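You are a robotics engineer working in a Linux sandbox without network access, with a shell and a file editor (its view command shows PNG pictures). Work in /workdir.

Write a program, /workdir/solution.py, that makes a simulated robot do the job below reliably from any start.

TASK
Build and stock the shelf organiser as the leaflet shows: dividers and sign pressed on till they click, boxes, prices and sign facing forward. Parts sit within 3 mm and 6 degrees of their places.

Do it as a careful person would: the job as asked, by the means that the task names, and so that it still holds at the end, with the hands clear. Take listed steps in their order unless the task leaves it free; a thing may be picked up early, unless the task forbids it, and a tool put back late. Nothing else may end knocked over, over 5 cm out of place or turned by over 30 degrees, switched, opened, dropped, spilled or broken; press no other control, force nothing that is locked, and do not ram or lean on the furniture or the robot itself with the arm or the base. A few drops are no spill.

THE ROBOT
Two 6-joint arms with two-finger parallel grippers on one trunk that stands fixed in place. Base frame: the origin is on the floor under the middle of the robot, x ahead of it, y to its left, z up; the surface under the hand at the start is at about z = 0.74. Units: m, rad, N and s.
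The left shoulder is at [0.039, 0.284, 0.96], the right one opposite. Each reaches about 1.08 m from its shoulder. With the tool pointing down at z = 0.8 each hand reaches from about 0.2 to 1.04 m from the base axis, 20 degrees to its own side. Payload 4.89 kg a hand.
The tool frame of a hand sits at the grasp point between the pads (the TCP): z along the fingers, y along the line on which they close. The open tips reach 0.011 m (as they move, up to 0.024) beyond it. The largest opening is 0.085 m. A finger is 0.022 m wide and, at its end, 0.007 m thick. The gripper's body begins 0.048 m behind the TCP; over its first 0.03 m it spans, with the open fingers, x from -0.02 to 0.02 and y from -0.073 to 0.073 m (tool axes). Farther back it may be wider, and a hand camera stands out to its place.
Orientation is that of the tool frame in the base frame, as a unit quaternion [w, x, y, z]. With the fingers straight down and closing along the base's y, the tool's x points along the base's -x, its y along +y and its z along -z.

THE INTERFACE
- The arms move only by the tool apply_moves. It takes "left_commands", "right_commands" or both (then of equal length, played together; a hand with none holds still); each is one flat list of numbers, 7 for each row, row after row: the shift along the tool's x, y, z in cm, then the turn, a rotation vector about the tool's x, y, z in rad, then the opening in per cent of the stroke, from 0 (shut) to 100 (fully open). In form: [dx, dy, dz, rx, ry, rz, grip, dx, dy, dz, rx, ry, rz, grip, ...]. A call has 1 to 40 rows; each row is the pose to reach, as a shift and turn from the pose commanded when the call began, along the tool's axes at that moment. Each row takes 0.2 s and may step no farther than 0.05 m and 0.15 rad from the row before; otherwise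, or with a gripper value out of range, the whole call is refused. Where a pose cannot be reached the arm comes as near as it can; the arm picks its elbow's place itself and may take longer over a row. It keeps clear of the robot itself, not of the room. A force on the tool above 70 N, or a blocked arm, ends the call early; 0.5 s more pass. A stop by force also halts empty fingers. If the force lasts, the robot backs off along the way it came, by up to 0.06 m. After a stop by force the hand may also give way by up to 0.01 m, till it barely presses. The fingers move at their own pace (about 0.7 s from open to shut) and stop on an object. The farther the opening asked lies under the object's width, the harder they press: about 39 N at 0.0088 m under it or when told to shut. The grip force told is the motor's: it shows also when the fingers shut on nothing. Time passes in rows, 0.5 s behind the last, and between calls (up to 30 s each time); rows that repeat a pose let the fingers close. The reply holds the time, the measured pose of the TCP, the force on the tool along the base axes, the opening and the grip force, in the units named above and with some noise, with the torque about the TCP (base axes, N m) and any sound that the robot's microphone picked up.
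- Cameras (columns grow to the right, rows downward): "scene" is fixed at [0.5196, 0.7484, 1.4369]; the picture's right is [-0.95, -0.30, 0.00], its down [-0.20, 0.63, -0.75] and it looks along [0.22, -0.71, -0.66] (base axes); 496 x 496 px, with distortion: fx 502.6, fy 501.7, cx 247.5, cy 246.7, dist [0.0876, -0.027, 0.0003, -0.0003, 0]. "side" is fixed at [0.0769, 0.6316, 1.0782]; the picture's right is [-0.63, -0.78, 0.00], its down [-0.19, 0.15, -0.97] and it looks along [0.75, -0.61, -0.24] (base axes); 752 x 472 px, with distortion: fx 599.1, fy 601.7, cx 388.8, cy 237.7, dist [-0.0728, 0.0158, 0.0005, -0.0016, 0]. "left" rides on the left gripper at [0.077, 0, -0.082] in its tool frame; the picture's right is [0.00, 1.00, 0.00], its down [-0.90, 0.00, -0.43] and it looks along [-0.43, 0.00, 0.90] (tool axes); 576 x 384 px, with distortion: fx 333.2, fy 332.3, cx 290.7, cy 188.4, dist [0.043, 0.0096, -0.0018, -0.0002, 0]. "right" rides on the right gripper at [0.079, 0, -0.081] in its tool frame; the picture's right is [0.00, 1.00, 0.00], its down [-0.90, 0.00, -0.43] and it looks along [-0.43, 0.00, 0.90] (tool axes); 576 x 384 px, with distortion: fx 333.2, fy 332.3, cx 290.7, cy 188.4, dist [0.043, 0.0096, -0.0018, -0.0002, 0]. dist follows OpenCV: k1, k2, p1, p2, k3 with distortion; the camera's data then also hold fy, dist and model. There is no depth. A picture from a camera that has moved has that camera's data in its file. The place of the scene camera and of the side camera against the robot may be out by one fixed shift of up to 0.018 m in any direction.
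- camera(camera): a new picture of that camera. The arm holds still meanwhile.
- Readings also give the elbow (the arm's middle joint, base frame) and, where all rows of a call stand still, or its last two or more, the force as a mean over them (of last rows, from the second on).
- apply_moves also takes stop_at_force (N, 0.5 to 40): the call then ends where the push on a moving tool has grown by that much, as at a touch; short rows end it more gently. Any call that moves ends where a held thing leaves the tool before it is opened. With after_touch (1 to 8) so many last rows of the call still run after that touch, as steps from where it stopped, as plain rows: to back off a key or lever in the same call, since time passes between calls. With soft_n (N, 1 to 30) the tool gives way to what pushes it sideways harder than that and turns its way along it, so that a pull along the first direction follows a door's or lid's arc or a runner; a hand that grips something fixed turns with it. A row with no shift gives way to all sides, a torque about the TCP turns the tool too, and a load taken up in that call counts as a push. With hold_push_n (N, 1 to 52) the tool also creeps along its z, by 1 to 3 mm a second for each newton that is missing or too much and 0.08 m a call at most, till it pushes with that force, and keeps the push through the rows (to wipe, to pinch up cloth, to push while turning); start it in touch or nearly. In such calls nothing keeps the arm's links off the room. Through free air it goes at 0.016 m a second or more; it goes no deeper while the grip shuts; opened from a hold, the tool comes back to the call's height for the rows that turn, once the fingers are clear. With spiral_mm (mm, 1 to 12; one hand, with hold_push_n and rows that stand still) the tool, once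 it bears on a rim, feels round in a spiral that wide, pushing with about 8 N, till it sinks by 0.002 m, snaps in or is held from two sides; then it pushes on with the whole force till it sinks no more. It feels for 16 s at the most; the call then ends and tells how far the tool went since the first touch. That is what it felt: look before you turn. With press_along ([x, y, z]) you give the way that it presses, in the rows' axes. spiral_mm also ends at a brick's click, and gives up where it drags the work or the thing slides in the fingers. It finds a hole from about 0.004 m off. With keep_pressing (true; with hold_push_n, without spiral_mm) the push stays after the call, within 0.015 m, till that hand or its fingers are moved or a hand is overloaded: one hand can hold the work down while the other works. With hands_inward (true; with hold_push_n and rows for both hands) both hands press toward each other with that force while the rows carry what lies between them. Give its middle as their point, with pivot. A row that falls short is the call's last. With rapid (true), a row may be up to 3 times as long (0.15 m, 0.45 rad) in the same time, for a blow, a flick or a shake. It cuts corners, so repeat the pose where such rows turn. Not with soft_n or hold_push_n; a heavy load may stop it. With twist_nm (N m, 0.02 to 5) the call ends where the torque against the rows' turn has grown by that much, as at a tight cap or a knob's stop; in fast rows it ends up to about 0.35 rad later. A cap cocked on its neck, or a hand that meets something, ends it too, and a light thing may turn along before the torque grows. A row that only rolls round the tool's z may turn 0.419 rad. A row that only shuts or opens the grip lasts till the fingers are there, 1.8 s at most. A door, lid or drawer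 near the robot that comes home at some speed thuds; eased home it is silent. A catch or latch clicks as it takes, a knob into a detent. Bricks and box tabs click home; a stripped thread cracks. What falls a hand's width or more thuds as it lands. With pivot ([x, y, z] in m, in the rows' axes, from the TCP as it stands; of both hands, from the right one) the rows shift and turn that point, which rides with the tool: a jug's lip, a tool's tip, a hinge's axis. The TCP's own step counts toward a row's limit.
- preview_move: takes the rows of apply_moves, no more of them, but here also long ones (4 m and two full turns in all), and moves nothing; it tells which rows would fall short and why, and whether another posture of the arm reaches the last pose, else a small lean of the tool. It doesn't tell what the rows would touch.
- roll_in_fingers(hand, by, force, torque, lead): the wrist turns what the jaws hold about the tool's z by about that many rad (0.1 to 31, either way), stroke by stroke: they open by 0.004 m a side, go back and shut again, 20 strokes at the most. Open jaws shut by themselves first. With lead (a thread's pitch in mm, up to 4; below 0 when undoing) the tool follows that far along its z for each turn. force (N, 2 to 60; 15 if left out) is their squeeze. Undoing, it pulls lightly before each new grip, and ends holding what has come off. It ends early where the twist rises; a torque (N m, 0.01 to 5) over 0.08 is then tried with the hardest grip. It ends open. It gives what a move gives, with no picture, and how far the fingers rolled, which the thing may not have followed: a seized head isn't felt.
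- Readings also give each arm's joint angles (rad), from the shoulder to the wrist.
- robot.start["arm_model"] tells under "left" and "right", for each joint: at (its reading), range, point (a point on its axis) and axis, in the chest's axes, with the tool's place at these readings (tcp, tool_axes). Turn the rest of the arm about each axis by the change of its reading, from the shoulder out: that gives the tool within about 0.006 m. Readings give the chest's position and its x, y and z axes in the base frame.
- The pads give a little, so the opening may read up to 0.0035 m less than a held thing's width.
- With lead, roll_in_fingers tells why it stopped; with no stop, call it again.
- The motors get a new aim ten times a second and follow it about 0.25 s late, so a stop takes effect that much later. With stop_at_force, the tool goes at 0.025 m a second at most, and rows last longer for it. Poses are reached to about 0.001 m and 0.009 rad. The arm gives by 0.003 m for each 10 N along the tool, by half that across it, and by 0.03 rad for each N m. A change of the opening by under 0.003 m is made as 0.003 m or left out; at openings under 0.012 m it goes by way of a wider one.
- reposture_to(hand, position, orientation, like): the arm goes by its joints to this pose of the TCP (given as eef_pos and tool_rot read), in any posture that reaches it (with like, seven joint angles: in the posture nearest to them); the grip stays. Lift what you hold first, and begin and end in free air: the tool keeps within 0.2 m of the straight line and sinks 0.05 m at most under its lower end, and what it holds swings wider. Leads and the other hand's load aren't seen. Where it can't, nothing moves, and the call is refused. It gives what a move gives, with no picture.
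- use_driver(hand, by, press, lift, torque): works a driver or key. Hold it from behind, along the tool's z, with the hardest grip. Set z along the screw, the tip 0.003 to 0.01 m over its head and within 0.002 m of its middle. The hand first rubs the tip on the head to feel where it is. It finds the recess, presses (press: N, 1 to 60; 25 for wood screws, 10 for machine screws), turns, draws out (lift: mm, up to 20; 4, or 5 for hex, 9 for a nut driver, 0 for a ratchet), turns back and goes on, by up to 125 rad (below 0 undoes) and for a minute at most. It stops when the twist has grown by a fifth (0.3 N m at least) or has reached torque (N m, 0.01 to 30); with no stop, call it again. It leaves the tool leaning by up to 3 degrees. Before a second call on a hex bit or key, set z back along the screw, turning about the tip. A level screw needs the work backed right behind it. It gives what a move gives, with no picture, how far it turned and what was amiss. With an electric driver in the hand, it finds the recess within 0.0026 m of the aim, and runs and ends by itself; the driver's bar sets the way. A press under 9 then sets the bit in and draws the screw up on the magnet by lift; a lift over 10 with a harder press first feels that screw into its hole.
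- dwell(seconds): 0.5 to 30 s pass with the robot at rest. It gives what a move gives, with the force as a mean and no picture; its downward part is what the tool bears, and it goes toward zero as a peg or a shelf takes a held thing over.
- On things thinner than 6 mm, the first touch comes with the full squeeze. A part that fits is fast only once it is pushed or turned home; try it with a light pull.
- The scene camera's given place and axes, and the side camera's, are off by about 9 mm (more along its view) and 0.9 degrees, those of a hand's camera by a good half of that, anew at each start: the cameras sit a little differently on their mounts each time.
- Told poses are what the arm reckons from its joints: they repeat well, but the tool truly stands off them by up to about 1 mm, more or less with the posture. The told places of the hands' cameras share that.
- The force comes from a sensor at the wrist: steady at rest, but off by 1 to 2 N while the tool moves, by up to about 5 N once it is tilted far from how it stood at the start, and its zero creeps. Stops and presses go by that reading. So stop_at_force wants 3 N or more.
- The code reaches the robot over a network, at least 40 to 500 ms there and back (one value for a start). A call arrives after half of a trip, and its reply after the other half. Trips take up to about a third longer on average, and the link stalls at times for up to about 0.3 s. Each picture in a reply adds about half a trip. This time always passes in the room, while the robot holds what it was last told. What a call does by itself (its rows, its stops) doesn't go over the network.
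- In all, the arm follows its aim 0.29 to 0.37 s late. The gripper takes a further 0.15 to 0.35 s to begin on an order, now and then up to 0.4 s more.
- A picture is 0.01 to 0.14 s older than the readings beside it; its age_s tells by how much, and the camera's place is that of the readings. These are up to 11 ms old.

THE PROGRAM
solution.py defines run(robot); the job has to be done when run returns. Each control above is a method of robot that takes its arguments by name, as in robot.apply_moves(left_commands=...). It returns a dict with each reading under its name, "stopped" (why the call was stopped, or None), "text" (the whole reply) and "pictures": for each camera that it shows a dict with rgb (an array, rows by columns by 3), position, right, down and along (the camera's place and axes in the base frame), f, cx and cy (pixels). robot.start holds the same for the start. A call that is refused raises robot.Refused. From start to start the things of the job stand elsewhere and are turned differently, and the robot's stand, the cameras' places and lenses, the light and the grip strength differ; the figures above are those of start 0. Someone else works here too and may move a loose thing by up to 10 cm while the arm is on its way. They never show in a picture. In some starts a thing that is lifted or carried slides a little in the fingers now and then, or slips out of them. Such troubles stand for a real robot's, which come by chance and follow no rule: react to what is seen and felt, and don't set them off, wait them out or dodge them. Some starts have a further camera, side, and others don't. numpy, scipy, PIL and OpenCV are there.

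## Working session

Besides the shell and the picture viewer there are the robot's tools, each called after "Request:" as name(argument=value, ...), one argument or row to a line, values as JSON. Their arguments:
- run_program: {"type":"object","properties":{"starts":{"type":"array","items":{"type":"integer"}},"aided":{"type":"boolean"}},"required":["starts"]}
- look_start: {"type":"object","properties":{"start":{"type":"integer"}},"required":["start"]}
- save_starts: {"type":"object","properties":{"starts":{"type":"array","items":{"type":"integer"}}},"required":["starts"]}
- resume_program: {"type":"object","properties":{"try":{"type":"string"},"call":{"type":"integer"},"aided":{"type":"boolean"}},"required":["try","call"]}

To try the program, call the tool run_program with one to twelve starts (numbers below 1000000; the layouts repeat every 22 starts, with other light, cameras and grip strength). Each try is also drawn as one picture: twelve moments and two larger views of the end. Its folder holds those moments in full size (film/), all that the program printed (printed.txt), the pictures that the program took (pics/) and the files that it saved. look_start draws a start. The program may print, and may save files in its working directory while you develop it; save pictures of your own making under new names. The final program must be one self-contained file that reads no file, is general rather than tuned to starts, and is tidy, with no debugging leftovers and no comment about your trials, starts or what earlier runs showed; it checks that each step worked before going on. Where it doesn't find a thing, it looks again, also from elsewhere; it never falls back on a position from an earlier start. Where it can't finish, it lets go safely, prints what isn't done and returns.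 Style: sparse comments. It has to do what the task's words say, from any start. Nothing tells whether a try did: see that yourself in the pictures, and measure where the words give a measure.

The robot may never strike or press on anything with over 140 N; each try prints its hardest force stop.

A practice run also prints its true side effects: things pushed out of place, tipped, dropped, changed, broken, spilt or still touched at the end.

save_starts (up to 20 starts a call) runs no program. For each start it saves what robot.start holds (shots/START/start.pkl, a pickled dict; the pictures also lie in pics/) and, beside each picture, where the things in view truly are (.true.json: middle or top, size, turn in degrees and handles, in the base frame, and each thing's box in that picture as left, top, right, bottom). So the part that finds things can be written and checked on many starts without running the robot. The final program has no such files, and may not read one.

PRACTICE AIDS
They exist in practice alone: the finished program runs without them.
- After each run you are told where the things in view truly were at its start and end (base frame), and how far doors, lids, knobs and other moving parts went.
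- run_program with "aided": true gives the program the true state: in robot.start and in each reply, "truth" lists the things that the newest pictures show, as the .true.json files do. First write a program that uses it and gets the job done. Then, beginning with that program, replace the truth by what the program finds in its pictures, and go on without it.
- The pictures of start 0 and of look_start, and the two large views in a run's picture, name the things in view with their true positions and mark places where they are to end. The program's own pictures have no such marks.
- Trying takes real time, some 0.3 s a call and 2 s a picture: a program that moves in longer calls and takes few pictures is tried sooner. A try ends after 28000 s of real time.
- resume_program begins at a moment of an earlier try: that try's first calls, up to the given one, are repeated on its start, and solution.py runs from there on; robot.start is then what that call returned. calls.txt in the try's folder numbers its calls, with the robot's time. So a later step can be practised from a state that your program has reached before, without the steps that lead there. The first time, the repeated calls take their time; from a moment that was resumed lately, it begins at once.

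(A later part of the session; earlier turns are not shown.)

```bash
cd /workdir; cat src/f_job.py
```

```text
# ---------------------------------------------------------------- handling parts

class Handler(Scene):
    def station_of(self, part):
        """Where the part is, and how far it has to rise to come free."""
        heights = np.array([15, 26, 40, 60, 90]) * MM
        free = gaps(part.solid, np.array([shift(0, 0, height) for height in heights]), self.others(part), 3 * MM)
        return Station(part.pose, heights[np.round(free, 3).argmax()] * Z, margin=part.margin)

    def confirm(self, part, view):
        """Fits a resting part to the picture, or forgets it if it is not there."""
        others = self.others(part)
        if part.shape in STOPS and abs(part.pose[2, 2]) > 0.99:
            reaches = [np.r_[1.5 * MM, mm * MM, 0, rad([3, 0, 1.5])] for mm in (2, 6)]
            score, seen = best_fit(part, [view], others, reaches, part.pose)
        else:
            score, seen = best_fit(part, [view], others, [sliding(3, 3), sliding(9, 7)])
            score *= part.shape in STOPS or min(1, hue(seen, [view], others) / 0.12)
        note("seen", seen, view, part.pose, None, part, score)
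        if score < 0.45:
            for missing in filter(None, (part.carrier, part)):
                missing.forget()
            raise Trouble(f"the {part} is not where it was")
        self.put(part, seen.pose)

    def close_on(self, arm, part, grasp):
        backed = grasp.pose @ shift(0, 0, -grasp.back)
        self.travel(arm, part.pose @ backed)
        arm.grip(grasp.opening)
        self.confirm(part, self.snap(arm))
        tool = part.pose @ grasp.pose
        arm.slide(tool @ shift(0, 0, 0.015 - grasp.back), rest=1)
        part.elusive = True
        struck = arm.slide(tool, rest=1, stop_at_force=6)
        if not struck:
            arm.grip(grasp.width - (4 if part.shape is BOX else 14.5) * MM)
            note("grip", arm.gap, grasp.width)
        if struck or abs(arm.gap - grasp.width) > 2.5 * MM:
            self.release(arm, grasp)
            part.forget()
            raise Trouble(f"the fingers {'struck' if struck else 'missed'} the {part}")
        part.elusive = False

    def take(self, arm, part, grasp):
        self.close_on(arm, part, grasp)
        arm.held, arm.hold, arm.grasp, arm.source = part, inv(grasp.pose), grasp, self.station_of(part)
        part.carrier, part.trail, part.taken_at, part.margin = None, [], part.pose[:3, 3], 2 * MM
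        arm.slide(shift(arm.source.rise) @ arm.pose, step=0.008)

    def release(self, arm, grasp):
        arm.held = None
        arm.grip(grasp.opening)
        arm.slide(arm.pose @ shift(0, 0, -grasp.back), rest=1)

    def side_view(self, arm, tools):
        """The other hand's picture of the held part, from about the line on which the fingers close."""
        part, hands = arm.held, body(arm.side, arm.pose, arm.gap)
        points = apply(part.pose, part.shape.hull.grown(MM).corners()[0])
        others = Solid.join([self.others(part), hands])
        target = (part.middle + np.r_[part.middle[:2], TABLE]) / 2

        def merit(eye):
            sight = eye - part.middle
            square = (sight @ arm.pose[:3, 1] / norm(sight)) ** 2
            distance = max(norm(sight), 4 * part.shape.radius)
            return (1 - others.hides(points, eye).mean()) ** 2 * (0.1 + square) / distance

        reserved = Solid.join([body(arm.side, tool, arm.grasp.opening).grown(0.02) for tool in tools])
        return self.look(target, merit, busy=arm, reserved=reserved)

    def inspect_hold(self, arm, views):
        """Finds how the part sits in the fingers; it may have slid or swung about the pads."""
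        part = arm.held
        others = Solid.join([self.others(part), hand(arm.gap).at(arm.pose)])
        pads = arm.pose @ shift(0, 0, fingertip(arm.gap) - 0.01)
        reaches = [np.r_[mm * MM, 2 * MM, mm * MM, rad([0.5, degrees, 0.5])]
                   for mm, degrees in ((2, 1), (6, 6), (15, 20))]
        score, seen = best_fit(part.at(arm.pose @ arm.hold), views, others, reaches, pads)
        note("hold", seen, views, arm.pose @ arm.hold, arm.pose, part, score)
        if score > 0.35:
            part.pose = seen.pose
        arm.hold = inv(arm.pose) @ part.pose
        return score

    def set_down(self, arm, station):
        part = arm.held
        self.travel(arm, shift(station.rise) @ station.pose @ inv(arm.hold))
        self.inspect_hold(arm, [self.snap(arm)])
        tool = station.pose @ inv(arm.hold)
        arm.slide(shift(station.rise) @ tool)
        arm.slide(shift(0, 0, -8 * MM) @ tool, step=0.003, rest=1, stop_at_force=4)
        note("down", (arm.pose - tool)[:3, 3] / MM)
        self.release(arm, arm.grasp)
        part.pose = station.pose
        view = self.snap(arm)
        self.confirm(part, view)
        if part.unsure:
            self.face(part, [view])

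    def align(self, arm, carrier, place):
        """Measures the held part against its carrier with both cameras."""
        goal = carrier.pose @ place
        tool = goal @ inv(arm.hold)
        views = [self.snap(arm), self.side_view(arm, [arm.pose, tool, tool @ shift(0, 0, -arm.grasp.back)])]
        arm.play([arm.pose])
        views = self.anchored(carrier, views, goal[:3, 3], arm)
        if not views:
            carrier.forget()
            raise Trouble(f"the {carrier} is not where it was")
        if self.inspect_hold(arm, views) < 0.4:
            raise Trouble(f"the {arm.held} cannot be made out in the fingers")

    def lower(self, arm, tool, rise):
        """Lowers the held part from above its place till it touches; tells how much is missing."""
        above, close = shift(0, 0, rise[2]) @ tool, shift(0, 0, 5 * MM) @ tool
        arm.hindered = touched = False
        arm.slide(above, step=0.004, rest=1)
        arm.settle(above)
        if arm.held.shape in (BOX, CLIP):
            touched = arm.slide(close, step=0.004, rest=1, stop_at_force=6)
            if not touched:
                arm.settle(close)
        if not touched:
            arm.slide(shift(0, 0, tool[2, 3] - arm.pose[2, 3] - 3 * MM) @ arm.pose, step=0.004, rest=1, stop_at_force=6)
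        note("lower", arm.hindered, (arm.pose - tool)[:3, 3] / MM)
        return arm.pose[2, 3] - tool[2, 3]

    def click(self, arm):
        """Presses the held part ever harder; tells whether it clicked."""
        for force in (25, 40, 52):
            if "snap" not in arm.heard:
                arm.press(force)
                note("press", force, arm.heard)
        arm.slide(shift(0, 0, 0.7 * MM) @ arm.pose)
        return "snap" in arm.heard

    def enter(self, part, step):
        part.carrier, part.place, part.pose = self.base, step.place, self.base.pose @ step.place

    def insert(self, arm, station, carrier):
        """Puts the held part into its seat on the base or in the rack, and lets go."""
        part, place = arm.held, inv(carrier.pose) @ station.pose
        self.travel(arm, shift(station.rise) @ station.pose @ inv(arm.hold))
        for attempt in range(3):
            self.align(arm, carrier, place)
            tool = carrier.pose @ place @ inv(arm.hold)
            arm.heard = ""
            missing = self.lower(arm, tool, station.rise)
            if arm.hindered:
                self.park(self.partner(arm))
                missing = self.lower(arm, tool, station.rise)
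            if missing > 4.5 * MM and attempt and part.shape is not BOX:
                arm.press(8, spiral_mm=3)
                missing = arm.pose[2, 3] - tool[2, 3]
                note("spiral", (arm.pose - tool)[:3, 3] / MM)
            if missing < 6 * MM and self.click(arm) if part.shape in CLICKING else missing < 4.5 * MM:
                break
            arm.slide(shift(0, 0, tool[2, 3] + station.rise[2] - arm.pose[2, 3]) @ arm.pose, step=0.006, rest=1)
        else:
            raise Trouble(f"the {part} does not go home")
        part.carrier, part.place, part.pose = carrier, place, carrier.pose @ place
        self.release(arm, arm.grasp)

    def mount(self, arm, station, step):
        part = arm.held
        self.insert(arm, station, self.base)
        self.enter(part, step)
        if part.shape not in CLICKING:
            views = [self.snap(arm), self.snap(self.partner(arm))]
            self.check(part, self.anchored(self.base, views, part.middle, arm), station.drop)

    def check(self, part, views, drop=0.0):
        """Measures a mounted part against its place; one that is off counts as loose again."""
        others, least = self.others(part), PLAUSIBLE if part.shape is BACK_STOP else 0.4
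        points = apply(part.pose, part.shape.edges[::7])

        def merit(eye):
            return (1 - others.hides(points, eye).mean()) ** 2 / norm(eye - part.middle)

        for again in range(4):
            seen = part.at(shift(0, 0, drop / 2) @ part.pose)
            fit(seen, views, others, np.r_[4 * MM, 4 * MM, 4 * MM + drop / 2, 0, 0, rad(3)])
            score = support(seen, views, others)
            note("done", seen, views, part.pose, None, part, score)
            good = seen.sits_at(part.pose, TOLERANCE if part.shape in STOPS else part.slack)
            if score > least + 0.1 and len(views) > (1 if good else 2) or again == 3:
                break
            views = views + self.anchored(self.base, [self.look(part.middle, merit, views)], part.middle)
        if score < least:
            part.forget()
        elif not good:
            part.carrier, part.pose, part.slack = None, seen.pose, min(part.slack + 0.3 * MM, TOLERANCE)
        if part.carrier is None:
            print(f"the {part} is not in its place; trying again")

    def touches(self, part):
        """The ways to lay the shut fingers on top of the part, near its middle."""
        skin, fixed = apply(part.pose, part.shape.skin), self.obstacles(part)
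        top = skin[np.argmax(skin[:, 2] - 2 * norm((skin - part.middle)[:, :2], axis=1))]
        leans = [(0, 0), *itertools.product((20, 40), range(0, 360, 45))]
        tools = [frame(self.base.pose[:3, :3], top) @ spin(spin(Z, heading)[:3, 0], lean) @ spin(Z, yaw)
                 @ DOWN @ shift(0, 0, -fingertip(0) - lean * MM / 5)
                 for lean, heading in leans for yaw in range(0, 360, 45)]
        grasps = [Grasp(inv(part.pose) @ tool, 0, 0, 0.04, 5 * (1 + tool[2, 2]), False) for tool in tools]
        return [grasp for grasp in grasps if self.easiest(part, [grasp], fixed)]

    def free_ways(self, part):
        """The level shifts that the part has room for, those toward free space and easy reach first."""
        others, options = self.others(part), []
        for length, heading in itertools.product((0.02, 0.04, 0.07, 0.1, 0.15), range(0, 360, 18)):
            vector = length * (self.base.pose @ spin(Z, heading))[:3, 0]
            path = np.array([shift(f * vector + 3 * MM * Z) for f in np.linspace(0, 1, 9)])
            free = gaps(part.solid, path, others, 0.04)
            end = part.middle + vector
            if free.min() > min(free[0], 0) - 2 * MM and self.inset(end) > min(self.inset(part.middle), 0.04):
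                remote = max(norm((abs(end) - SHOULDER)[:2]), 0.85)
                options.append((free[-1] - 0.1 * (length + vector[0]) - remote + self.chance.uniform(0, 0.008), vector))
        return [vector for _, vector in sorted(options, key=lambda option: -option[0])]

    def drag(self, part, vectors):
        """Draws the part along the first of the vectors that a hand can follow; tells whether there was one."""
        touches, fixed = self.touches(part), self.obstacles(part)
        for vector in vectors if touches else ():
            if choice := self.easiest(part, touches, fixed, vector):
                arm, tool = choice[0], part.pose @ choice[1].pose
                self.travel(arm, tool @ shift(0, 0, -0.04))
                arm.grip(0)
                arm.slide(shift(0, 0, 0.012) @ tool)
                part.forget()
                if arm.slide(shift(0, 0, -0.008) @ tool, step=0.003, rest=1, stop_at_force=3):
                    arm.slide(shift(vector) @ arm.pose, step=0.004, hold_push_n=5, press_along=arm.downward,
                              stop_at_force=20)
                    part.trail = [shift(*(arm.pose - tool)[:2, 3], 0) @ part.trail[-1]]
                note("drag", vector / MM, (arm.pose - tool)[:3, 3] / MM)
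                arm.slide(arm.pose @ shift(0, 0, -0.04))
                return True
        return False

    def easiest(self, part, grasps, fixed, vector=0 * Z, margin=4 * MM):
        """The arm and the grasp that can best take the part and slide it along the vector, if any."""
        stations = [Station(shift(f * vector) @ part.pose, 0 * Z) for f in (0, 0.5, 1)]
        found = [(cost + grasp.cost, side, grasp) for side in SIDES if grasps
                 for grasp, cost in zip(grasps, station_costs(side, grasps, stations).max(1)) if np.isfinite(cost)]
        return next(((self.arms[side], grasp) for _, side, grasp in sorted(found, key=lambda entry: entry[0])
                     if all(leeway(side, grasp, station, fixed) > margin for station in stations)), None)


# ---------------------------------------------------------------- the job

# Steps before which the parts that are not clicked on are inspected.
ROUNDS = STEPS[10::3]


def goals(step, base):
    return [Station(base @ step.place @ alike, base[:3, :3] @ step.rise) for alike in step.shape.alike]


class Job(Handler):
    def loose(self, *shapes):
        return [part for part in self.all(*shapes) if part.carrier is not self.base and part.pose is not None]

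    def stock(self, *shapes):
        return [part for part in self.riders(self.base) if part.shape in shapes]

    def pending(self):
        return [step for step in STEPS if not any(part.place is step.place for part in self.riders(self.base))]

    def difficulty(self, shifts):
        """The strain of each step for each shift of the base."""
        rows, built = [], [self.base.solid]
        for step in STEPS:
            pose, steepest = self.base.pose @ step.place, np.cos(rad(50 if step.shape is SIGN else 35))
            grasps = [grasp for grasp in GRASPS[step.shape] if grasp.fitting and -grasp.pose[2, 2] > steepest and gaps(
                hand(grasp.opening), approach(pose @ grasp.pose, grasp), Solid.join(built)).min() > 2 * MM]
            stations = [goal for vector in shifts
                        for goal in goals(step, shift(vector + 0.012 * X) @ self.base.pose)[:2]]
            parts = [part for part in self.loose(step.shape) if part.colour == step.colour]
            costs = []
            for side, sign in zip(SIDES, (1, -1)):
                cost = station_costs(side, grasps, stations) + np.array([[grasp.cost] for grasp in grasps])
                if step.shape in STOPS:
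                    cost[[not all(self.can_take(side, grasp, part) for part in parts) for grasp in grasps]] = np.inf
                elif step.shape is DIVIDER and not any(sign * part.middle[1] > 0 for part in parts):
                    cost += 2
                costs.append(cost.reshape(len(grasps), len(shifts), -1).min((0, 2)))
            rows.append(np.min(costs, 0))
            built.append(step.shape.solid.at(pose))
        return np.array(rows)

    def can_take(self, side, grasp, part):
        station = self.station_of(part)
        return (np.isfinite(station_costs(side, [grasp], [station])[0, 0])
                and leeway(side, grasp, station, self.obstacles(part, *self.loose(*MOVABLE))) > 2 * MM)

    def pull_grasps(self, vector):
        """The grasps of the studs that lie in line with the base's middle and ahead of it."""
        way, grasps = self.base.pose[:3, :3].T @ vector / norm(vector), []
        for grasp in GRASPS[BASE]:
            stud = apply(grasp.pose, fingertip(grasp.width) * Z)
            lever = abs(np.cross(stud, way)[2])
            if lever < 0.025 and stud @ way > 0:
                grasps.append(grasp._replace(cost=grasp.cost + 40 * lever))
        return grasps

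    def bring_base(self):
        """Slides the base nearer if some of the places lie beyond easy reach; tells whether it did."""
        shifts = np.array([(0, 0, 0)] + [(x, y, 0) for x in np.arange(-0.2, 0.001, 0.02)
                                         for y in np.arange(-0.2, 0.201, 0.02) if np.hypot(x, y) > 0.015])
        strains = np.minimum(self.difficulty(shifts), 30)
        costs = strains.sum(0) / 4 + 2 * np.maximum(strains.max(0), 2.2) + 10 * norm(shifts, axis=1)
        note("difficulty", strains[:, 0])
        if strains[:, 0].max() < 3.2:
            return False
        movable, options = self.loose(*MOVABLE), []
        fixed = self.others(self.base, *movable)
        for vector, cost in zip(shifts[1:], costs[1:]):
            path = np.array([shift(f * vector) @ self.base.pose for f in np.linspace(0.15, 1, 7)])
            if (cost < costs[0] - 1 and self.inset(apply(path[-1], BASE.vertices)) > -0.01
                    and gaps(BASE.solid, path, fixed).min() > 8 * MM):
                blockers = [part for part in movable if gaps(BASE.solid, path, part.solid).min() < 8 * MM]
                options.append((cost + 1.2 * len(blockers), vector, path, blockers))
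        for _, vector, path, blockers in sorted(options, key=lambda option: option[0]):
            obstacles = self.obstacles(self.base, *blockers)
            if choice := self.easiest(self.base, self.pull_grasps(vector), obstacles, vector):
                note("pull", vector * 1000, [str(part) for part in blockers], choice[0].side)
                reserved = Solid.join([BASE.solid.at(pose) for pose in path])
                if all(self.clear_away(part, reserved) for part in blockers):
                    self.pull(*choice, vector)
                    return True
        return False

    def pull(self, arm, grasp, vector):
        self.close_on(arm, self.base, grasp)
        start = arm.pose
        arm.slide(shift(vector) @ arm.pose, step=0.008, rest=1)
        note("pulled", (arm.pose - start)[:3, 3] / MM)
        self.put(self.base, shift(*(arm.pose - start)[:2, 3], 0) @ self.base.pose)
        self.base.trail = []
        self.base.forget()
        self.release(arm, grasp)

    def route_for(self, part, ends, final, ignored=()):
        spots = free_spots(part, self.table, self.others(part)) if final and part.carrier is None else []
        fixed = self.obstacles(part, *ignored)
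        return ends and plan(part.shape, self.station_of(part), spots, ends, fixed, final, self.shunned)

    def make_room(self, part, ends, final, depth):
        """Clears away a part that keeps the hand from this one; tells whether it did."""
        movable = self.loose(*MOVABLE) + self.stock(BOX) * (part.shape is CLIP)
        if part.shape in STOPS and part.carrier is None:
            movable += self.loose(*STOPS)
        movable = [other for other in movable if other is not part]
        for ignored in [[other] for other in movable if norm(other.middle - part.middle) < 0.3] + [movable]:
            legs = self.route_for(part, ends, final, ignored) or []
            stations = [self.station_of(part)] + [leg.station for leg in legs]
            uses = [(leg.side, leg.grasp, station) for k, leg in enumerate(legs) for station in stations[k:k + 2]]
            reserved = Solid.join(body(side, station.pose @ grasp.pose, grasp.opening) for side, grasp, station in uses)
            if any(self.clear_away(other, reserved, depth - 1) for other in ignored
                   if any(leeway(*use, other.solid) < 2 * MM for use in uses)):
                return True
        return False

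    def clear_away(self, part, reserved, depth=2):
        """Puts a part elsewhere, out of the reserved space; tells whether that could be done."""
        for _ in range(4):
            spots = free_spots(part, self.table, Solid.join([self.others(part), reserved]))
            legs = self.route_for(part, spots, False)
            if legs:
                self.carry(part, legs[0])
                return True
            if not (depth and self.make_room(part, spots, False, depth)):
                break
        return False

    def fetch_far(self):
        """Brings round the parts that the built organiser would bar the hands from."""
        built = Solid.join([step.shape.solid.at(self.base.pose @ step.place) for step in STEPS[:-1]])
        fixed = Solid.join([built, self.obstacles(*self.loose(*MOVABLE))])
        for part in self.loose(BOX, CLIP, SIGN):
            spots = free_spots(part, self.table, self.others(part), 8)
            if spots and not plan(part.shape, self.station_of(part), [], spots, fixed, False):
                self.clear_away(part, Solid.join([self.base.solid.grown(0.02), part.solid.grown(0.05)]))

    def carry(self, part, leg, step=None):
        """Takes the part to the leg's station, which is its place if the step is given."""
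        arm = self.arms[leg.side]
        note("leg", part, [leg])
        self.shunned.append((leg.side, leg.grasp))
        self.take(arm, part, leg.grasp)
        self.mount(arm, leg.station, step) if step else self.set_down(arm, leg.station)
        self.shunned.pop()

    def ends_for(self, part, step):
        """The stations at which the part may be let go for the step."""
        ends, here = goals(step, self.base.pose), self.station_of(part)
        if norm(part.middle - part.at(ends[0].pose).middle) < 0.012:
            return [end._replace(rise=here.rise) for end in ends]
        if part.shape in STOPS:
            ends += [Station(shift(0, 0, drop) @ end.pose, end.rise - drop * Z, drop)
                     for end in ends for drop in (0.02, 0.035)]
        return ends

    def lane_of(self, part):
        """The lane that the part is in or over, if any."""
        x, y, _ = apply(inv(self.base.pose), part.middle) / MM
        return next((colour for colour, middle in LANES.items() if abs(x - middle) <= 42.5 and -80 < y < 45), None)

    def open_lane(self, part):
        """Puts a stop that shuts the part into its lane back into the rack; tells whether it did."""
        rack, = self.all(RACK)
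        mounted = [other for other in self.stock(*STOPS, CLIP) if self.lane_of(other) == self.lane_of(part)]
        shapes = STOPS[:1] if any(other.shape is CLIP for other in mounted) else STOPS[::-1]
        for stop in (other for shape in shapes for other in mounted if other.shape is shape):
            seats = [rack.pose @ slot @ spin(Z, yaw) for slot in SLOTS for yaw in (0, 180)]
            free = gaps(stop.shape.solid, np.array(seats), self.others(rack)) > 5 * MM
            ends = [Station(seat, 0.03 * Z) for seat in itertools.compress(seats, free)]
            if legs := self.route_for(stop, ends, False):
                arm = self.arms[legs[0].side]
                note("leg", stop, legs)
                self.take(arm, stop, legs[0].grasp)
                self.insert(arm, legs[0].station, rack)
                part.forget()
                return True
        return False

    def dislodge(self, part):
        """Frees a part that no grasp suits, by drawing it along or by making way for that; tells whether it tried."""
        vectors, fixed = self.free_ways(part), self.obstacles(part)
        helpful = (vector for vector in vectors
                   if self.easiest(part.at(shift(vector) @ part.pose), GRASPS[part.shape], fixed, margin=2 * MM))
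        around = Solid.of([(-200, 200) * 3]).at(shift(part.middle))
        neighbours = [other for other in self.loose(*MOVABLE) if 0 < norm(other.middle - part.middle) < 0.19]
        return (self.drag(part, helpful) or self.open_lane(part)
                or any(self.clear_away(other, around, 0) for other in neighbours) or self.drag(part, vectors))

    def bars(self, part, place):
        """Tells whether a loose part keeps another from its place."""
        return (gaps(part.solid, np.array([UPRIGHT, shift(0, 0, -0.04)]), place.solid).min() < MM
                or place.shape in STOPS and self.lane_of(part) == self.lane_of(place))

    def advance(self, step):
        """Brings a part one leg nearer to the step's place."""
        place = Part(step.shape, step.colour, self.base.pose @ step.place)
        parts = sorted((part for part in self.loose(step.shape) if part.colour == step.colour),
                       key=lambda part: (part.carrier is not None, norm(part.middle - place.middle)))
        for part in self.loose(*MOVABLE, *STOPS):
            if part.elusive and part.shape in STOPS and part.carrier is None:
                part.elusive = False
                if abs(part.pose[2, 1]) > 0.9 and self.drag(part, self.free_ways(part)):
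                    return
            if part is not parts[0] and self.bars(part, place):
                if self.clear_away(part, NOTHING) or self.dislodge(part):
                    return
        if self.bars(parts[0], place) or step.shape in STOPS and parts[0].carrier is None:
            parts = parts[:1]
        for part in parts:
            if part.unsure and part.turnings < 3:
                part.turnings += 1
                if self.clear_away(part, part.solid.grown(0.03)):
                    return
            legs = self.route_for(part, self.ends_for(part, step), True)
            if legs:
                return self.carry(part, legs[0], step if len(legs) == 1 else None)
            seated = any(part.sits_at(end.pose, TOLERANCE) for end in goals(step, self.base.pose))
            if seated and part.shape not in CLICKING:
                part.slack = TOLERANCE
                return self.enter(part, step)
        if not (any(self.make_room(part, self.ends_for(part, step), True, 2) for part in parts)
                or self.dislodge(parts[0])):
            parts[0].margin = max(parts[0].margin - 1.5 * MM, -3 * MM)
            parts[0].forget()
            raise Trouble(f"no {parts[0]} can be brought to its place")

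    def press_again(self):
        """Presses the clicked parts home again after one of them has been heard to come off."""
        for part in self.stock(*CLICKING):
            grasps = [grasp for grasp in GRASPS[part.shape] if grasp.fitting]
            if choice := self.easiest(part, grasps, self.obstacles(part)):
                arm, grasp = choice
                self.close_on(arm, part, grasp)
                arm.heard = ""
                self.click(arm)
                self.release(arm, grasp)
        for arm in self.arms.values():
            arm.popped = False

    def exposed(self):
        """The mounted parts that are not clicked on; boxes and price clips cover the stops."""
        return (self.stock(BOX) or self.stock(BACK_STOP)) + (self.stock(CLIP) or self.stock(FRONT_STOP))

    def inspect(self):
        """Checks the mounted parts once more, from all round."""
        views = []
        for _ in range(4):
            views += filter(None, [self.look(self.base.middle + 0.06 * Z, lambda eye: eye[2] > TABLE + 0.3, views)])
        views = self.anchored(self.base, views, self.base.middle)
        for part in self.exposed():
            self.check(part, views)
            if part.carrier:
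                part.slack = TOLERANCE

    def recover(self):
        """Empties the hands and finds what has gone missing."""
        for arm in self.arms.values():
            if part := arm.held:
                self.set_down(arm, arm.source)
                part.forget()
        for _ in self.parts:
            for part in [part for part in self.parts if part.pose is None and part.carrier is None][:1]:
                self.find(part)

    def proceed(self):
        """Does the next thing; tells whether the job is done."""
        self.recover()
        steps = self.pending()
        if not self.prepared:
            if not self.bring_base():
                self.fetch_far()
                self.prepared = True
        elif any(arm.popped for arm in self.arms.values()):
            self.press_again()
        elif not steps or steps[0] in ROUNDS and any(part.slack < TOLERANCE for part in self.exposed()):
            self.inspect()
            return not steps and not self.pending()
        else:
            self.advance(steps[0])
        return False

    def work(self):
        fewest, patience = np.inf, 0
        while True:
            if len(self.pending()) < fewest:
                fewest, patience, self.shunned = len(self.pending()), 30, []
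            if patience <= 0:
                raise Trouble("there is no more headway")
            patience -= 1
            try:
                if self.proceed():
                    return
            except (Trouble, self.robot.Refused) as trouble:
                print(f"{trouble}; trying again")
                patience -= 7 if isinstance(trouble, Lost) else 1

    def withdraw(self):
        """Lets go of what is still held, on whatever lies beneath, and takes the hands away."""
        for arm in self.arms.values():
            with suppress(Trouble, self.robot.Refused):
                if arm.held:
                    arm.slide(shift(0, 0, TABLE - arm.pose[2, 3]) @ arm.pose, step=0.004, stop_at_force=4)
                    self.release(arm, arm.grasp)
                self.lift_clear(arm)
        with suppress(Trouble, self.robot.Refused):
            self.travel(self.arms["left"], PARKED)


def run(robot):
    job = Job(robot)
    try:
        job.survey()
        job.work()
        print("The organiser is built and stocked.")
    except (Trouble, robot.Refused) as trouble:
        print(f"Stopped: {trouble}.")
        missing = [str(Part(step.shape, step.colour)) for step in job.pending()]
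        print("Not in place:", ", ".join(missing) or "nothing known")
    finally:
        job.withdraw()
```

```bash
cd /workdir; cat src/d_plan.py
```

```text
# ---------------------------------------------------------------- clearance

def gaps(moving, poses, fixed, reach=0.02):
    """For each pose of the moving solid, its least gap to the fixed one, up to the reach."""
    centres = moving.centre @ poses[:, :3, :3].transpose(0, 2, 1) + poses[:, None, :3, 3]
    distances = fixed.distance(centres.reshape(-1, 3)).reshape((-1,) + centres.shape[:2])
    block, pose, piece = np.nonzero(distances < norm(moving.half, axis=1) + reach)
    a, b = poses[pose, :3, :3] @ moving.axes[piece], fixed.axes[block]
    rows_a, rows_b = a.transpose(0, 2, 1), b.transpose(0, 2, 1)
    axes = np.concatenate([rows_a, rows_b, np.cross(rows_a[:, :, None], rows_b[:, None]).reshape(-1, 9, 3)], 1)
    free = (abs(axes @ (centres[pose, piece] - fixed.centre[block])[..., None])
            - abs(axes @ a) @ moving.half[piece, :, None] - abs(axes @ b) @ fixed.half[block, :, None])[..., 0]
    length = norm(axes, axis=2)
    least = np.full(len(poses), reach)
    np.minimum.at(least, pose, np.where(length > 1e-3, free / np.maximum(length, 1e-3), -1).max(1))
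    return least


def hand(gap):
    return Solid.join([fingers(gap), HAND_BODY])


def limbs(side, joints):
    """Points along the upper arm, the forearm and the wrist."""
    poses, centres = forward_kinematics(side, joints)
    elbow, wrist, bend, flange = np.moveaxis(centres, -2, 0)
    shoulder, inward = mirrored(side, shift(SHOULDER))[:3, 3], bend - wrist
    return np.stack([(shoulder + 2 * elbow) / 3 + inward, elbow + inward, elbow, (2 * elbow + wrist) / 3,
                     (elbow + 2 * wrist) / 3, wrist, (wrist + bend) / 2, bend, flange,
                     flange + 0.06 * poses[..., :3, 2]], -2)


LIMB_RADIUS = np.array([0.085, 0.085, 0.085, 0.065, 0.06, 0.065, 0.06, 0.062, 0.062, 0.055])


def body(side, tool, gap):
    """The hand and the arm as blocks."""
    points = limbs(side, inverse_kinematics(side, tool)[0])
    cubes = Solid(points, np.tile(np.eye(3), (len(points), 1, 1)), LIMB_RADIUS[:, None] * np.full(3, 0.85))
    return Solid.join([hand(gap).at(tool), cubes])


def room(side, joints, moving, fixed):
    """For each posture, the least gap between the fixed solid and the arm with what it moves."""
    points = limbs(side, joints)
    arm = fixed.distance(points.reshape(-1, 3)).min(0).reshape(points.shape[:2]) - LIMB_RADIUS
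    walls = 0.85 - abs(points[..., 1])
    return np.minimum(gaps(moving, forward_kinematics(side, joints)[0], fixed), np.minimum(arm, walls).min(1))


def raised(side, joints, height):
    above, stretch = inverse_kinematics(side, shift(0, 0, height) @ forward_kinematics(side, joints)[0])
    return above if reachable(above, stretch) else joints - height / 0.8 * np.eye(6)[1]


def route(side, start, goal, moving, fixed):
    """Joint waypoints between two postures that keep clear, as low as that allows; or None."""
    ends = forward_kinematics(side, np.array([start, goal]))[0]
    snug = np.minimum(room(side, np.array([start, goal]), moving, fixed), 12 * MM) - 1.5 * MM

    def clear(waypoints):
        joints = np.concatenate([np.linspace(a, b, 3 + int(abs((b - a) * [80, 80, 50, 35, 35, 15]).max()))
                                 for a, b in zip(waypoints, waypoints[1:])])
        poses = forward_kinematics(side, joints)[0]
        away = norm((poses[:, None, :3, 3] - ends[:, :3, 3]) * (1, 1, 0.1), axis=2)
        wanted = np.minimum((snug + 0.2 * away).min(1), 18 * MM)
        return all((room(side, joints[k::4], moving, fixed) >= wanted[k::4]).all()
                   for k in (2, 0, 1, 3) if k < len(joints))

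    heights = sorted(itertools.product((0, 0.03, 0.07, 0.12, 0.18, 0.26), repeat=2), key=sum)
    for first, second in heights:
        lifted = [raised(side, end, height) for end, height in ((start, first), (goal, second)) if height]
        waypoints = [start, *lifted, goal]
        if clear(waypoints):
            return waypoints
    chance = np.random.default_rng(0)
    for _ in range(60):
        first, second = (raised(side, end, chance.uniform(0.05, 0.25))
                         + chance.normal(size=6) * [0.06, 0, 0, 0.1, 0.1, 0.2] for end in (start, goal))
        middle = raised(side, (first + second) / 2, chance.uniform(0, 0.15))
        if clear([start, first, middle, second, goal]):
            return [start, first, middle, second, goal]
    return None


# ---------------------------------------------------------------- grasps

Grasp = namedtuple("Grasp", "pose width opening back cost fitting")
LEANS = (0, 15, -15, 30, -30, 45, -45, 60, -60)


def pinches(shape, axis, up, floor, width, leans=LEANS, cost=0.0, fitting=0, spare=16):
    """Grasps that close along the axis and come from about the way up, with their tips at the floor point.

    Those that lean by less than the fitting angle may set the part in its place.
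    """
    width, opening = width * MM, min(STROKE, (width + spare) * MM)
    for lean, sign in itertools.product(leans, (1, -1)):
        way = -turn(axis * rad(lean)) @ up
        pad = np.array(floor) * MM + up * (11 * abs(np.sin(rad(lean))) + 10 * np.cos(rad(lean))) * MM
        axes = np.array([np.cross(sign * axis, way), sign * axis, way]).T
        pose = frame(axes, pad + way * (10 * MM - fingertip(width)))
        back = next((d for d in (0.06, 0.07, 0.08) if gaps(fingers(opening).grown(np.array([0, 0.01, 0])),
                                                           pose[None] @ shift(0, 0, -d), shape.solid)[0] > 0.018), 0.09)
        grasp = Grasp(pose, width, opening, back, cost + (lean / 50) ** 2, abs(lean) < fitting)
        if (gaps(hand(opening), approach(pose, grasp), shape.solid).min() > 1.5 * MM
                and gaps(HAND_BODY, pose[None], shape.solid)[0] > 6 * MM
                and gaps(fingers(width + MM), pose[None], shape.solid)[0] > 0):
            yield grasp


def approach(tool, grasp):
    return np.array([tool @ shift(0, 0, -f * grasp.back) for f in np.linspace(0, 1, 5)])


def stop_grasps(shape):
    top = 2 * shape.centre[2] / MM
    grasps, central = list(pinches(shape, Y, Z, (0, 0, top - 27), 5, fitting=50)), []
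    for sign in (1, -1):
        grasps += pinches(shape, Y, sign * X, (sign * 15, 0, top - 14), 5, cost=2, fitting=90)
        for depth, cost in ((6, 2), (1.8, 3)):
            grasps += pinches(shape, X, sign * Y, (0, -sign * depth, top - 20), 74, LEANS[:7], cost, fitting=90)
            central += pinches(shape, X, sign * Y, (0, -sign * depth, top / 2), 74, LEANS[:3], cost + 0.5)
            if top < 75:
                central += pinches(shape, Z, sign * Y, (0, -sign * depth, top / 2), top, LEANS[:5], cost)
    inverted = [grasp._replace(pose=shape.flips[3] @ grasp.pose, cost=grasp.cost + 5) for grasp in grasps]
    return grasps + central + inverted


def divider_grasps(shape):
    yield from pinches(shape, Y, Z, (0, 0, 17), 4, fitting=50)
    for end in (-56.1, 56.1):
        yield from pinches(shape, X, Z, (end, 0, 22), 14.2, (0,), cost=1)
        for face in (1, -1):
            yield from pinches(shape, X, face * Y, (end, face * 3.5, 34), 14.2, cost=0.5)
    for face in (1, -1):
        yield from pinches(shape, Z, face * Y, (0, -face * 6, 23), 46, cost=0.5)
    yield from pinches(shape, Y, -Z, (0, 0, 20), 20, cost=1)


def clip_grasps(shape):
    yield from pinches(shape, Y, Z, (0, 0, 14), 14, fitting=65)
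    yield from pinches(shape, X, Z, (0, 0, 14), 52, cost=0.7, fitting=65)
    for up in (Y, -Y):
        yield from pinches(shape, X, up, (0, -4 * up[1], 20), 52, cost=1)
        yield from pinches(shape, Z, up, (0, -4 * up[1], 18), 36, cost=1)
    yield from pinches(shape, X, -Z, (0, 0, 22), 52, cost=1)


def box_grasps(shape):
    for axis, width, across in ((X, 54, Y), (Y, 44, X)):
        yield from pinches(shape, axis, Z, (0, 0, 88), width, LEANS[:7], fitting=50, spare=20)
        yield from pinches(shape, axis, Z, (0, 0, 96), width, LEANS[3:7], cost=0.3, fitting=50, spare=16)
        for sign in (1, -1):
            rim = sign * np.cross(axis, Z) * (shape.size @ across / 2 / MM - 10)
            for height in (86, 98):
                yield from pinches(shape, axis, Z, rim + height * Z, width, (sign * 55, sign * 65), cost=0.5, spare=20)
        yield from pinches(shape, axis, -Z, (0, 0, 32), width, (45, -45), cost=1, spare=20)
        for up in (across, -across):
            yield from pinches(shape, axis, up, (*(-10 * up[:2]), 60), width, (0, 30, -30, 55, -55), cost=1, spare=20)


def sign_grasps(shape):
    yield from pinches(shape, Y, Z, (0, 0, 148), 4, fitting=65)
    for side in (-1, 1):
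        yield from pinches(shape, Y, Z, (60 * side, 0, 148), 4, cost=1.5)
        for face in (1, -1):
            yield from pinches(shape, X, face * Y, (85.2 * side, -face * 8.5, 60), 13.5,
                               (0, 20, -20, 35, -35, 50, -50), cost=2)


def stud_grasps(shape):
    for x, y in itertools.product(DIVIDER_X, (-50, 14)):
        yield from pinches(shape, X, Z, (x, y, DECK + 1.6), 7, (0, 15, -15), spare=14)
        yield from pinches(shape, Y, Z, (x, y, DECK + 1.6), 14, (0, 15, -15), spare=14)


GRASPS = {shape: list(grasps(shape)) for shape, grasps in (
    (DIVIDER, divider_grasps), (BACK_STOP, stop_grasps), (FRONT_STOP, stop_grasps), (CLIP, clip_grasps),
    (BOX, box_grasps), (SIGN, sign_grasps), (BASE, stud_grasps))}


# ---------------------------------------------------------------- planning transfers

SIDES = ("left", "right")
Station = namedtuple("Station", "pose rise drop margin", defaults=[0.0, 2 * MM])
Leg = namedtuple("Leg", "side grasp station")
HOP = 15 * MM * Z


def strain(side, tools):
    """The cost of working at these tool poses; infinite where the arm cannot."""
    joints, stretch = inverse_kinematics(side, tools)
    cost = (np.maximum(stretch - 0.76, 0) / 0.04) ** 2 + 1.5 * (1 + tools[..., 2, 2]) + 0.05 * joints[..., 5] ** 2
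    return np.where(reachable(joints, stretch, 0.804), cost, np.inf)


def station_costs(side, grasps, stations):
    """The strain of each grasp at each station."""
    poses, rises, *_ = (np.array(field) for field in zip(*stations))
    tools = poses @ np.array([grasp.pose for grasp in grasps])[:, None]
    lifted, backed = tools.copy(), tools.copy()
    lifted[..., :3, 3] += rises
    backed[..., :3, 3] -= tools[..., :3, 2] * np.array([grasp.back for grasp in grasps])[:, None, None]
    costs = np.max([strain(side, poses) for poses in (tools, lifted, backed)], 0)
    return np.where(tools[..., 2, 2] < -0.3, costs, np.inf)


def leeway(side, grasp, station, fixed):
    """The least gap that the arm leaves while it takes or leaves a part there."""
    tool = shift(0, 0, 2 * MM) @ station.pose @ grasp.pose
    lift = np.array([shift(f * station.rise) @ tool for f in (0, 0.5, 1)])
    return min(room(side, inverse_kinematics(side, poses)[0], hand(gap), fixed).min()
               for poses, gap in ((approach(tool, grasp), grasp.opening), (lift, grasp.width)))


def plan(shape, start, spots, ends, fixed, fitting, shunned=()):
    """The cheapest legs from the start to one of the ends, with new grasps at spots on the way; or None."""
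    grasps, stations = GRASPS[shape], [start, *spots, *ends]
    costs = np.array([station_costs(side, grasps, stations) for side in SIDES])
    costs += np.array([grasp.cost for grasp in grasps])[:, None] / 2 + 1.5
    costs += np.array([norm(station.pose[:3, 3] - start.pose[:3, 3]) + 200 * station.drop for station in stations])
    levels = np.array([station.pose[2] for station in stations[1:]])
    for k, grasp in enumerate(grasps):
        corners = hand(grasp.width).at(grasp.pose).corners().reshape(-1, 3)
        costs[:, k, 1:][:, (corners @ levels[:, :3].T).min(0) + levels[:, 3] < TABLE] = np.inf
    if fitting:
        costs[:, [not grasp.fitting for grasp in grasps], -len(ends):] = np.inf
    for side, grasp in shunned:
        costs[SIDES.index(side), [other is grasp for other in grasps], 0] += 2
    checked = set()
    while True:
        values = [np.r_[np.full(len(stations) - len(ends), np.inf), np.zeros(len(ends))]]
        for _ in range(4):
            onward = (costs + values[-1]).min(2, keepdims=True)
            values.append(np.minimum(values[-1], (costs + onward).min((0, 1))))
        if np.isinf(values[-1][0]):
            return None
        legs, uses, here = [], [], 0
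        for value in values[-2::-1]:
            if here >= len(stations) - len(ends):
                break
            total = costs[:, :, here, None] + costs + value
            arm, grasp, there = np.unravel_index(total.argmin(), total.shape)
            legs.append(Leg(SIDES[arm], grasps[grasp], stations[there]))
            uses += [(arm, grasp, here), (arm, grasp, there)]
            here = there
        fresh = set(uses) - checked
        if not fresh:
            return legs
        for arm, grasp, station in fresh:
            gap = leeway(SIDES[arm], grasps[grasp], stations[station], fixed)
            costs[arm, grasp, station] += np.inf if gap < stations[station].margin else max(0, 1 - gap / (10 * MM))
        checked |= fresh


def free_spots(part, table, fixed, count=24):
    """Stations on the bare table, well spread, with the part upright or about as it rests now."""
    shape = part.shape
    points = np.array([(x, y, 0) for x in np.arange(0.5, 0.94, 0.025) for y in np.arange(-0.65, 0.66, 0.025)])
    points = points[(abs(table.local(points)[0]) < table.half[0] - 0.03)[:, :2].all(1)]
    rests = [rest for rest in shape.rests
             if rest is shape.rests[0] or rest[2, :3] @ part.pose[2, :3] > 0.5 or part.pose[2, 2] < -0.9]
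    poses = np.tile([shape.resting(rest, 0, 0, yaw) for rest in rests for yaw in rad(np.arange(0, 360, 30))],
                    (len(points), 1, 1, 1))
    poses[..., :3, 3] += points[:, None]
    free = np.array([gaps(shape.hull, column, fixed, 0.05) for column in poses.swapaxes(0, 1)]).T
    corners = shape.hull.corners()[0] @ poses[..., :3, :3].swapaxes(-1, -2) + poses[..., None, :3, 3]
    inside = table.half[0, :2] - abs(table.local(corners.reshape(-1, 3))[0, :, :2]).reshape(*free.shape, -1, 2)
    usable = (free > 0.016) & (inside.min((2, 3)) > 0.005)
    merit, spots = (free * usable).mean(1), []
    for _ in range(count):
        best = merit.argmax()
        if merit[best] <= 0:
            break
        spots += [Station(pose, HOP) for pose in poses[best, usable[best]]]
        merit[norm(points - points[best], axis=1) < 0.07] = 0
    return spots
```

```bash
cd /workdir; awk '$2>1250 && $2<1520' runs/030_start66/calls.txt | awk '{printf "%s %s %s | ", $1,$2,substr($4,1,3)}'; echo; ls runs/030_start66/pics | grep png | tr '\n' ' ' | cut -c1-6000
```

```text
568 1260.5 app | 569 1260.8 cam | 570 1266.0 app | 571 1268.6 app | 572 1268.8 cam | 573 1271.9 app | 574 1272.1 cam | 575 1290.0 app | 576 1290.2 cam | 577 1294.1 app | 578 1294.3 cam | 579 1300.2 app | 580 1300.5 cam | 581 1318.9 app | 582 1321.0 app | 583 1321.2 cam | 584 1324.0 app | 585 1324.2 cam | 586 1327.3 app | 587 1327.5 cam | 588 1330.3 app | 589 1330.6 cam | 590 1333.6 app | 591 1333.8 cam | 592 1336.7 app | 593 1336.9 cam | 594 1341.8 app | 595 1344.0 app | 596 1344.2 cam | 597 1347.1 app | 598 1347.2 cam | 599 1350.3 app | 600 1350.5 cam | 601 1353.4 app | 602 1353.6 cam | 603 1356.8 app | 604 1357.0 cam | 605 1359.9 app | 606 1360.1 cam | 607 1369.5 app | 608 1369.8 cam | 609 1374.5 app |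 610 1374.7 cam | 611 1379.9 app | 612 1381.7 app | 613 1381.9 cam | 614 1393.5 app | 615 1393.7 cam | 616 1399.2 app | 617 1402.2 app | 618 1404.1 app | 619 1404.3 cam | 620 1409.4 app | 621 1409.6 cam | 622 1421.3 app | 623 1423.7 app | 624 1423.9 cam | 625 1426.8 app | 626 1427.1 cam | 627 1430.1 app | 628 1430.3 cam | 629 1433.2 app | 630 1433.5 cam | 631 1436.7 app | 632 1437.0 cam | 633 1439.8 app | 634 1440.1 cam | 635 1445.2 app | 636 1447.5 app | 637 1447.7 cam | 638 1450.5 app | 639 1450.7 cam | 640 1453.8 app | 641 1454.0 cam | 642 1457.0 app | 643 1457.2 cam | 644 1460.5 app | 645 1460.7 cam | 646 1463.5 app | 647 1463.7 cam | 648 1472.8 app | 649 1473.0 cam | 650 1477.7 app | 651 1477.9 cam | 652 1483.2 app | 653 1486.1 app | 654 1486.3 cam | 655 1495.1 app | 656 1497.6 app | 657 1497.8 cam | 658 1501.2 app | 659 1501.4 cam | 660 1504.3 app | 661 1504.5 cam | 662 1507.6 app | 663 1507.8 cam | 664 1510.7 app | 665 1510.9 cam | 666 1515.3 app | 667 1517.8 app | 668 1518.1 cam | 
000_left.png 000_right.png 000_scene.png 000_side.png 004_left.png 006_left.png 009_left.png 011_left.png 014_left.png 016_left.png 020_right.png 023_right.png 025_right.png 028_right.png 030_right.png 033_right.png 037_left.png 040_left.png 042_left.png 045_left.png 048_left.png 053_right.png 055_right.png 058_right.png 060_right.png 063_right.png 067_right.png 071_right.png 076_right.png 078_right.png 082_left.png 087_right.png 095_right.png 1001_right.png 1003_right.png 1005_right.png 1007_right.png 1009_right.png 1011_right.png 1013_right.png 1017_right.png 1019_right.png 101_right.png 1021_right.png 1023_right.png 1025_right.png 1027_right.png 1029_right.png 1031_right.png 1034_right.png 1036_right.png 1038_right.png 1040_right.png 1042_right.png 1045_left.png 1047_left.png 1049_left.png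 1051_left.png 1054_left.png 1056_left.png 1059_right.png 1061_right.png 1063_right.png 1065_right.png 1067_right.png 1069_right.png 106_right.png 1071_right.png 1073_right.png 1076_right.png 1079_right.png 1082_right.png 1086_right.png 1089_left.png 1091_left.png 1093_left.png 1095_left.png 1097_left.png 1099_left.png 1102_right.png 1104_right.png 1106_right.png 1108_right.png 1111_right.png 1113_right.png 1115_right.png 1117_right.png 1120_right.png 1123_left.png 1125_left.png 1127_left.png 1129_left.png 1131_left.png 1134_right.png 1136_right.png 1138_right.png 1140_right.png 1142_right.png 1144_right.png 1146_right.png 1149_right.png 114_right.png 119_right.png 123_right.png 135_left.png 139_right.png 143_left.png 148_right.png 159_right.png 163_left.png 166_right.png 171_left.png 182_right.png 187_left.png 190_right.png 195_left.png 202_left.png 208_left.png 212_left.png 220_left.png 225_left.png 229_right.png 237_right.png 242_right.png 247_left.png 254_left.png 257_right.png 273_left.png 281_left.png 286_left.png 290_left.png 298_left.png 303_left.png 307_left.png 315_left.png 320_left.png 324_left.png 332_left.png 334_right.png 351_left.png 358_left.png 363_left.png 366_left.png 374_left.png 379_left.png 383_left.png 390_left.png 392_right.png 407_left.png 414_left.png 417_right.png 431_left.png 438_left.png 442_right.png 451_left.png 452_right.png 457_left.png 465_left.png 468_right.png 477_left.png 478_right.png 483_left.png 491_left.png 493_right.png 502_left.png 503_right.png 507_left.png 515_left.png 518_right.png 527_left.png 528_right.png 532_left.png 539_left.png 543_right.png 552_left.png 553_right.png 558_left.png 565_left.png 568_right.png 578_left.png 579_right.png 583_right.png 587_left.png 590_right.png 592_right.png 596_right.png 604_right.png 609_right.png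 612_right.png 614_right.png 616_right.png 618_right.png 620_right.png 622_right.png 624_right.png 628_right.png 630_right.png 632_right.png 634_right.png 636_right.png 639_left.png 641_left.png 643_left.png 645_left.png 648_left.png 650_left.png 653_right.png 655_right.png 657_right.png 659_right.png 661_right.png 663_right.png 665_right.png 667_right.png 670_right.png 672_right.png 677_right.png 679_right.png 682_left.png 684_left.png 686_left.png 688_left.png 690_left.png 692_left.png 695_right.png 697_right.png 699_right.png 701_right.png 703_right.png 705_right.png 707_right.png 709_right.png 713_right.png 716_left.png 718_left.png 720_left.png 722_left.png 724_left.png 727_right.png 729_right.png 731_right.png 733_right.png 735_right.png 737_right.png 739_right.png 742_right.png 746_right.png 748_right.png 750_right.png 753_right.png 755_right.png 757_right.png 759_right.png 762_right.png 764_right.png 766_right.png 768_right.png 771_right.png 774_left.png 776_left.png 778_left.png 780_left.png 782_left.png 784_left.png 787_right.png 789_right.png 791_right.png 793_right.png 795_right.png 797_right.png 799_right.png 801_right.png 804_right.png 808_right.png 811_right.png 815_right.png 818_left.png 820_left.png 822_left.png 824_left.png 826_left.png 828_left.png 831_right.png 833_right.png 835_right.png 837_right.png 839_right.png 841_right.png 843_right.png 845_right.png 849_right.png 852_left.png 854_left.png 856_left.png 858_left.png 860_left.png 863_right.png 865_right.png 867_right.png 869_right.png 871_right.png 873_right.png 875_right.png 878_right.png 881_right.png 883_right.png 885_right.png 889_right.png 891_right.png 893_right.png 896_right.png 899_right.png 901_right.png 903_right.png 906_right.png 909_right.png 912_left.png 914_left.png 917_left.png 919_left.png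 921_left.png 923_left.png 926_right.png 928_right.png 930_right.png 932_right.png 934_right.png 936_right.png 938_right.png 940_right.png 943_right.png 946_right.png 949_right.png 953_right.png 956_left.png 958_left.png 960_left.png 963_left.png 965_left.png 967_left.png 970_right.png 972_right.png 974_right.png 976_right.png 978_right.png 980_right.png 982_right.png 984_right.png 987_right.png 990_left.png 992_left.png 994_left.png 996_left.png 998_left.png 
```

```bash
cd /workdir; cat mont.py; awk '$2>1090 && $2<1265' runs/030_start66/calls.txt | awk '{printf "%s %s %s | ", $1,$2,substr($4,1,3)}'; echo; ls runs/030_start66/film; python3 - <<'E'
import cv2, numpy as np
from mont import mont
names=['583_right','587_left','590_right','592_right','596_right','604_right','609_right','612_right','614_right','616_right','618_right','620_right']
ims=[]
for n in names:
    im=cv2.imread(f'runs/030_start66/pics/{n}.png')
    cv2.putText(im,n,(5,20),0,0.7,(0,0,255),2)
    ims.append(im)
rows=[np.hstack(ims[i:i+3]) for i in range(0,12,3)]
cv2.imwrite('tmp/a.png',np.vstack(rows))
E
```

```text
import cv2, numpy as np, sys
def mont(ims, cols, out, scale=1.0):
    ims=[cv2.resize(i,None,fx=scale,fy=scale,interpolation=cv2.INTER_CUBIC if scale>1 else cv2.INTER_AREA) if scale!=1 else i for i in ims]
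    h=max(i.shape[0] for i in ims); w=max(i.shape[1] for i in ims)
    rows=(len(ims)+cols-1)//cols
    M=np.zeros((rows*h,cols*w,3),np.uint8)
    for k,i in enumerate(ims):
        r,c=divmod(k,cols); M[r*h:r*h+i.shape[0],c*w:c*w+i.shape[1]]=i
    cv2.imwrite(out,M)
if __name__=='__main__':
    out=sys.argv[1]; cols=int(sys.argv[2]); sc=float(sys.argv[3])
    ims=[]
    for f in sys.argv[4:]:
        i=cv2.imread(f); 
        cv2.putText(i,f[-28:],(2,12),0,0.4,(0,255,255),1); ims.append(i)
    mont(ims,cols,out,sc)
496 1093.7 app | 497 1095.5 app | 498 1097.2 app | 499 1097.4 cam | 500 1097.7 cam | 501 1099.6 app | 502 1104.5 app | 503 1108.2 app | 504 1109.6 app | 505 1109.8 cam | 506 1111.2 app | 507 1114.2 app | 508 1116.1 app | 509 1117.8 app | 510 1121.0 app | 511 1122.9 app | 512 1123.1 cam | 513 1128.2 app | 514 1130.2 app | 515 1130.5 cam | 516 1131.7 app | 517 1133.3 app | 518 1134.6 app | 519 1136.0 app | 520 1137.3 app | 521 1141.7 app | 522 1143.9 app | 523 1145.8 app | 524 1146.0 cam | 525 1146.3 cam | 526 1151.8 app | 527 1153.4 app | 528 1158.3 app | 529 1158.5 cam | 530 1163.4 app | 531 1168.3 app | 532 1170.7 app | 533 1170.9 cam | 534 1175.8 app | 535 1179.7 app | 536 1180.0 cam | 537 1183.6 app | 538 1183.8 cam | 539 1192.1 app | 540 1193.8 app | 541 1195.6 app | 542 1195.8 cam | 543 1197.3 app | 544 1200.2 app | 545 1201.9 app | 546 1203.2 app | 547 1206.8 app | 548 1209.2 app | 549 1209.4 cam | 550 1210.7 app | 551 1213.0 app | 552 1214.8 app | 553 1216.5 app | 554 1216.7 cam | 555 1219.0 app | 556 1221.6 app | 557 1221.8 cam | 558 1224.9 app | 559 1225.1 cam | 560 1229.8 app | 561 1230.0 cam | 562 1239.6 app | 563 1239.8 cam | 564 1244.5 app | 565 1244.7 cam | 566 1248.8 app | 567 1249.0 cam | 568 1260.5 app | 569 1260.8 cam | 
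00_0s.png
01_53s.png
02_131s.png
03_243s.png
04_386s.png
05_601s.png
06_877s.png
07_1082s.png
08_1334s.png
09_1743s.png
10_2147s.png
11_2620s.png
```

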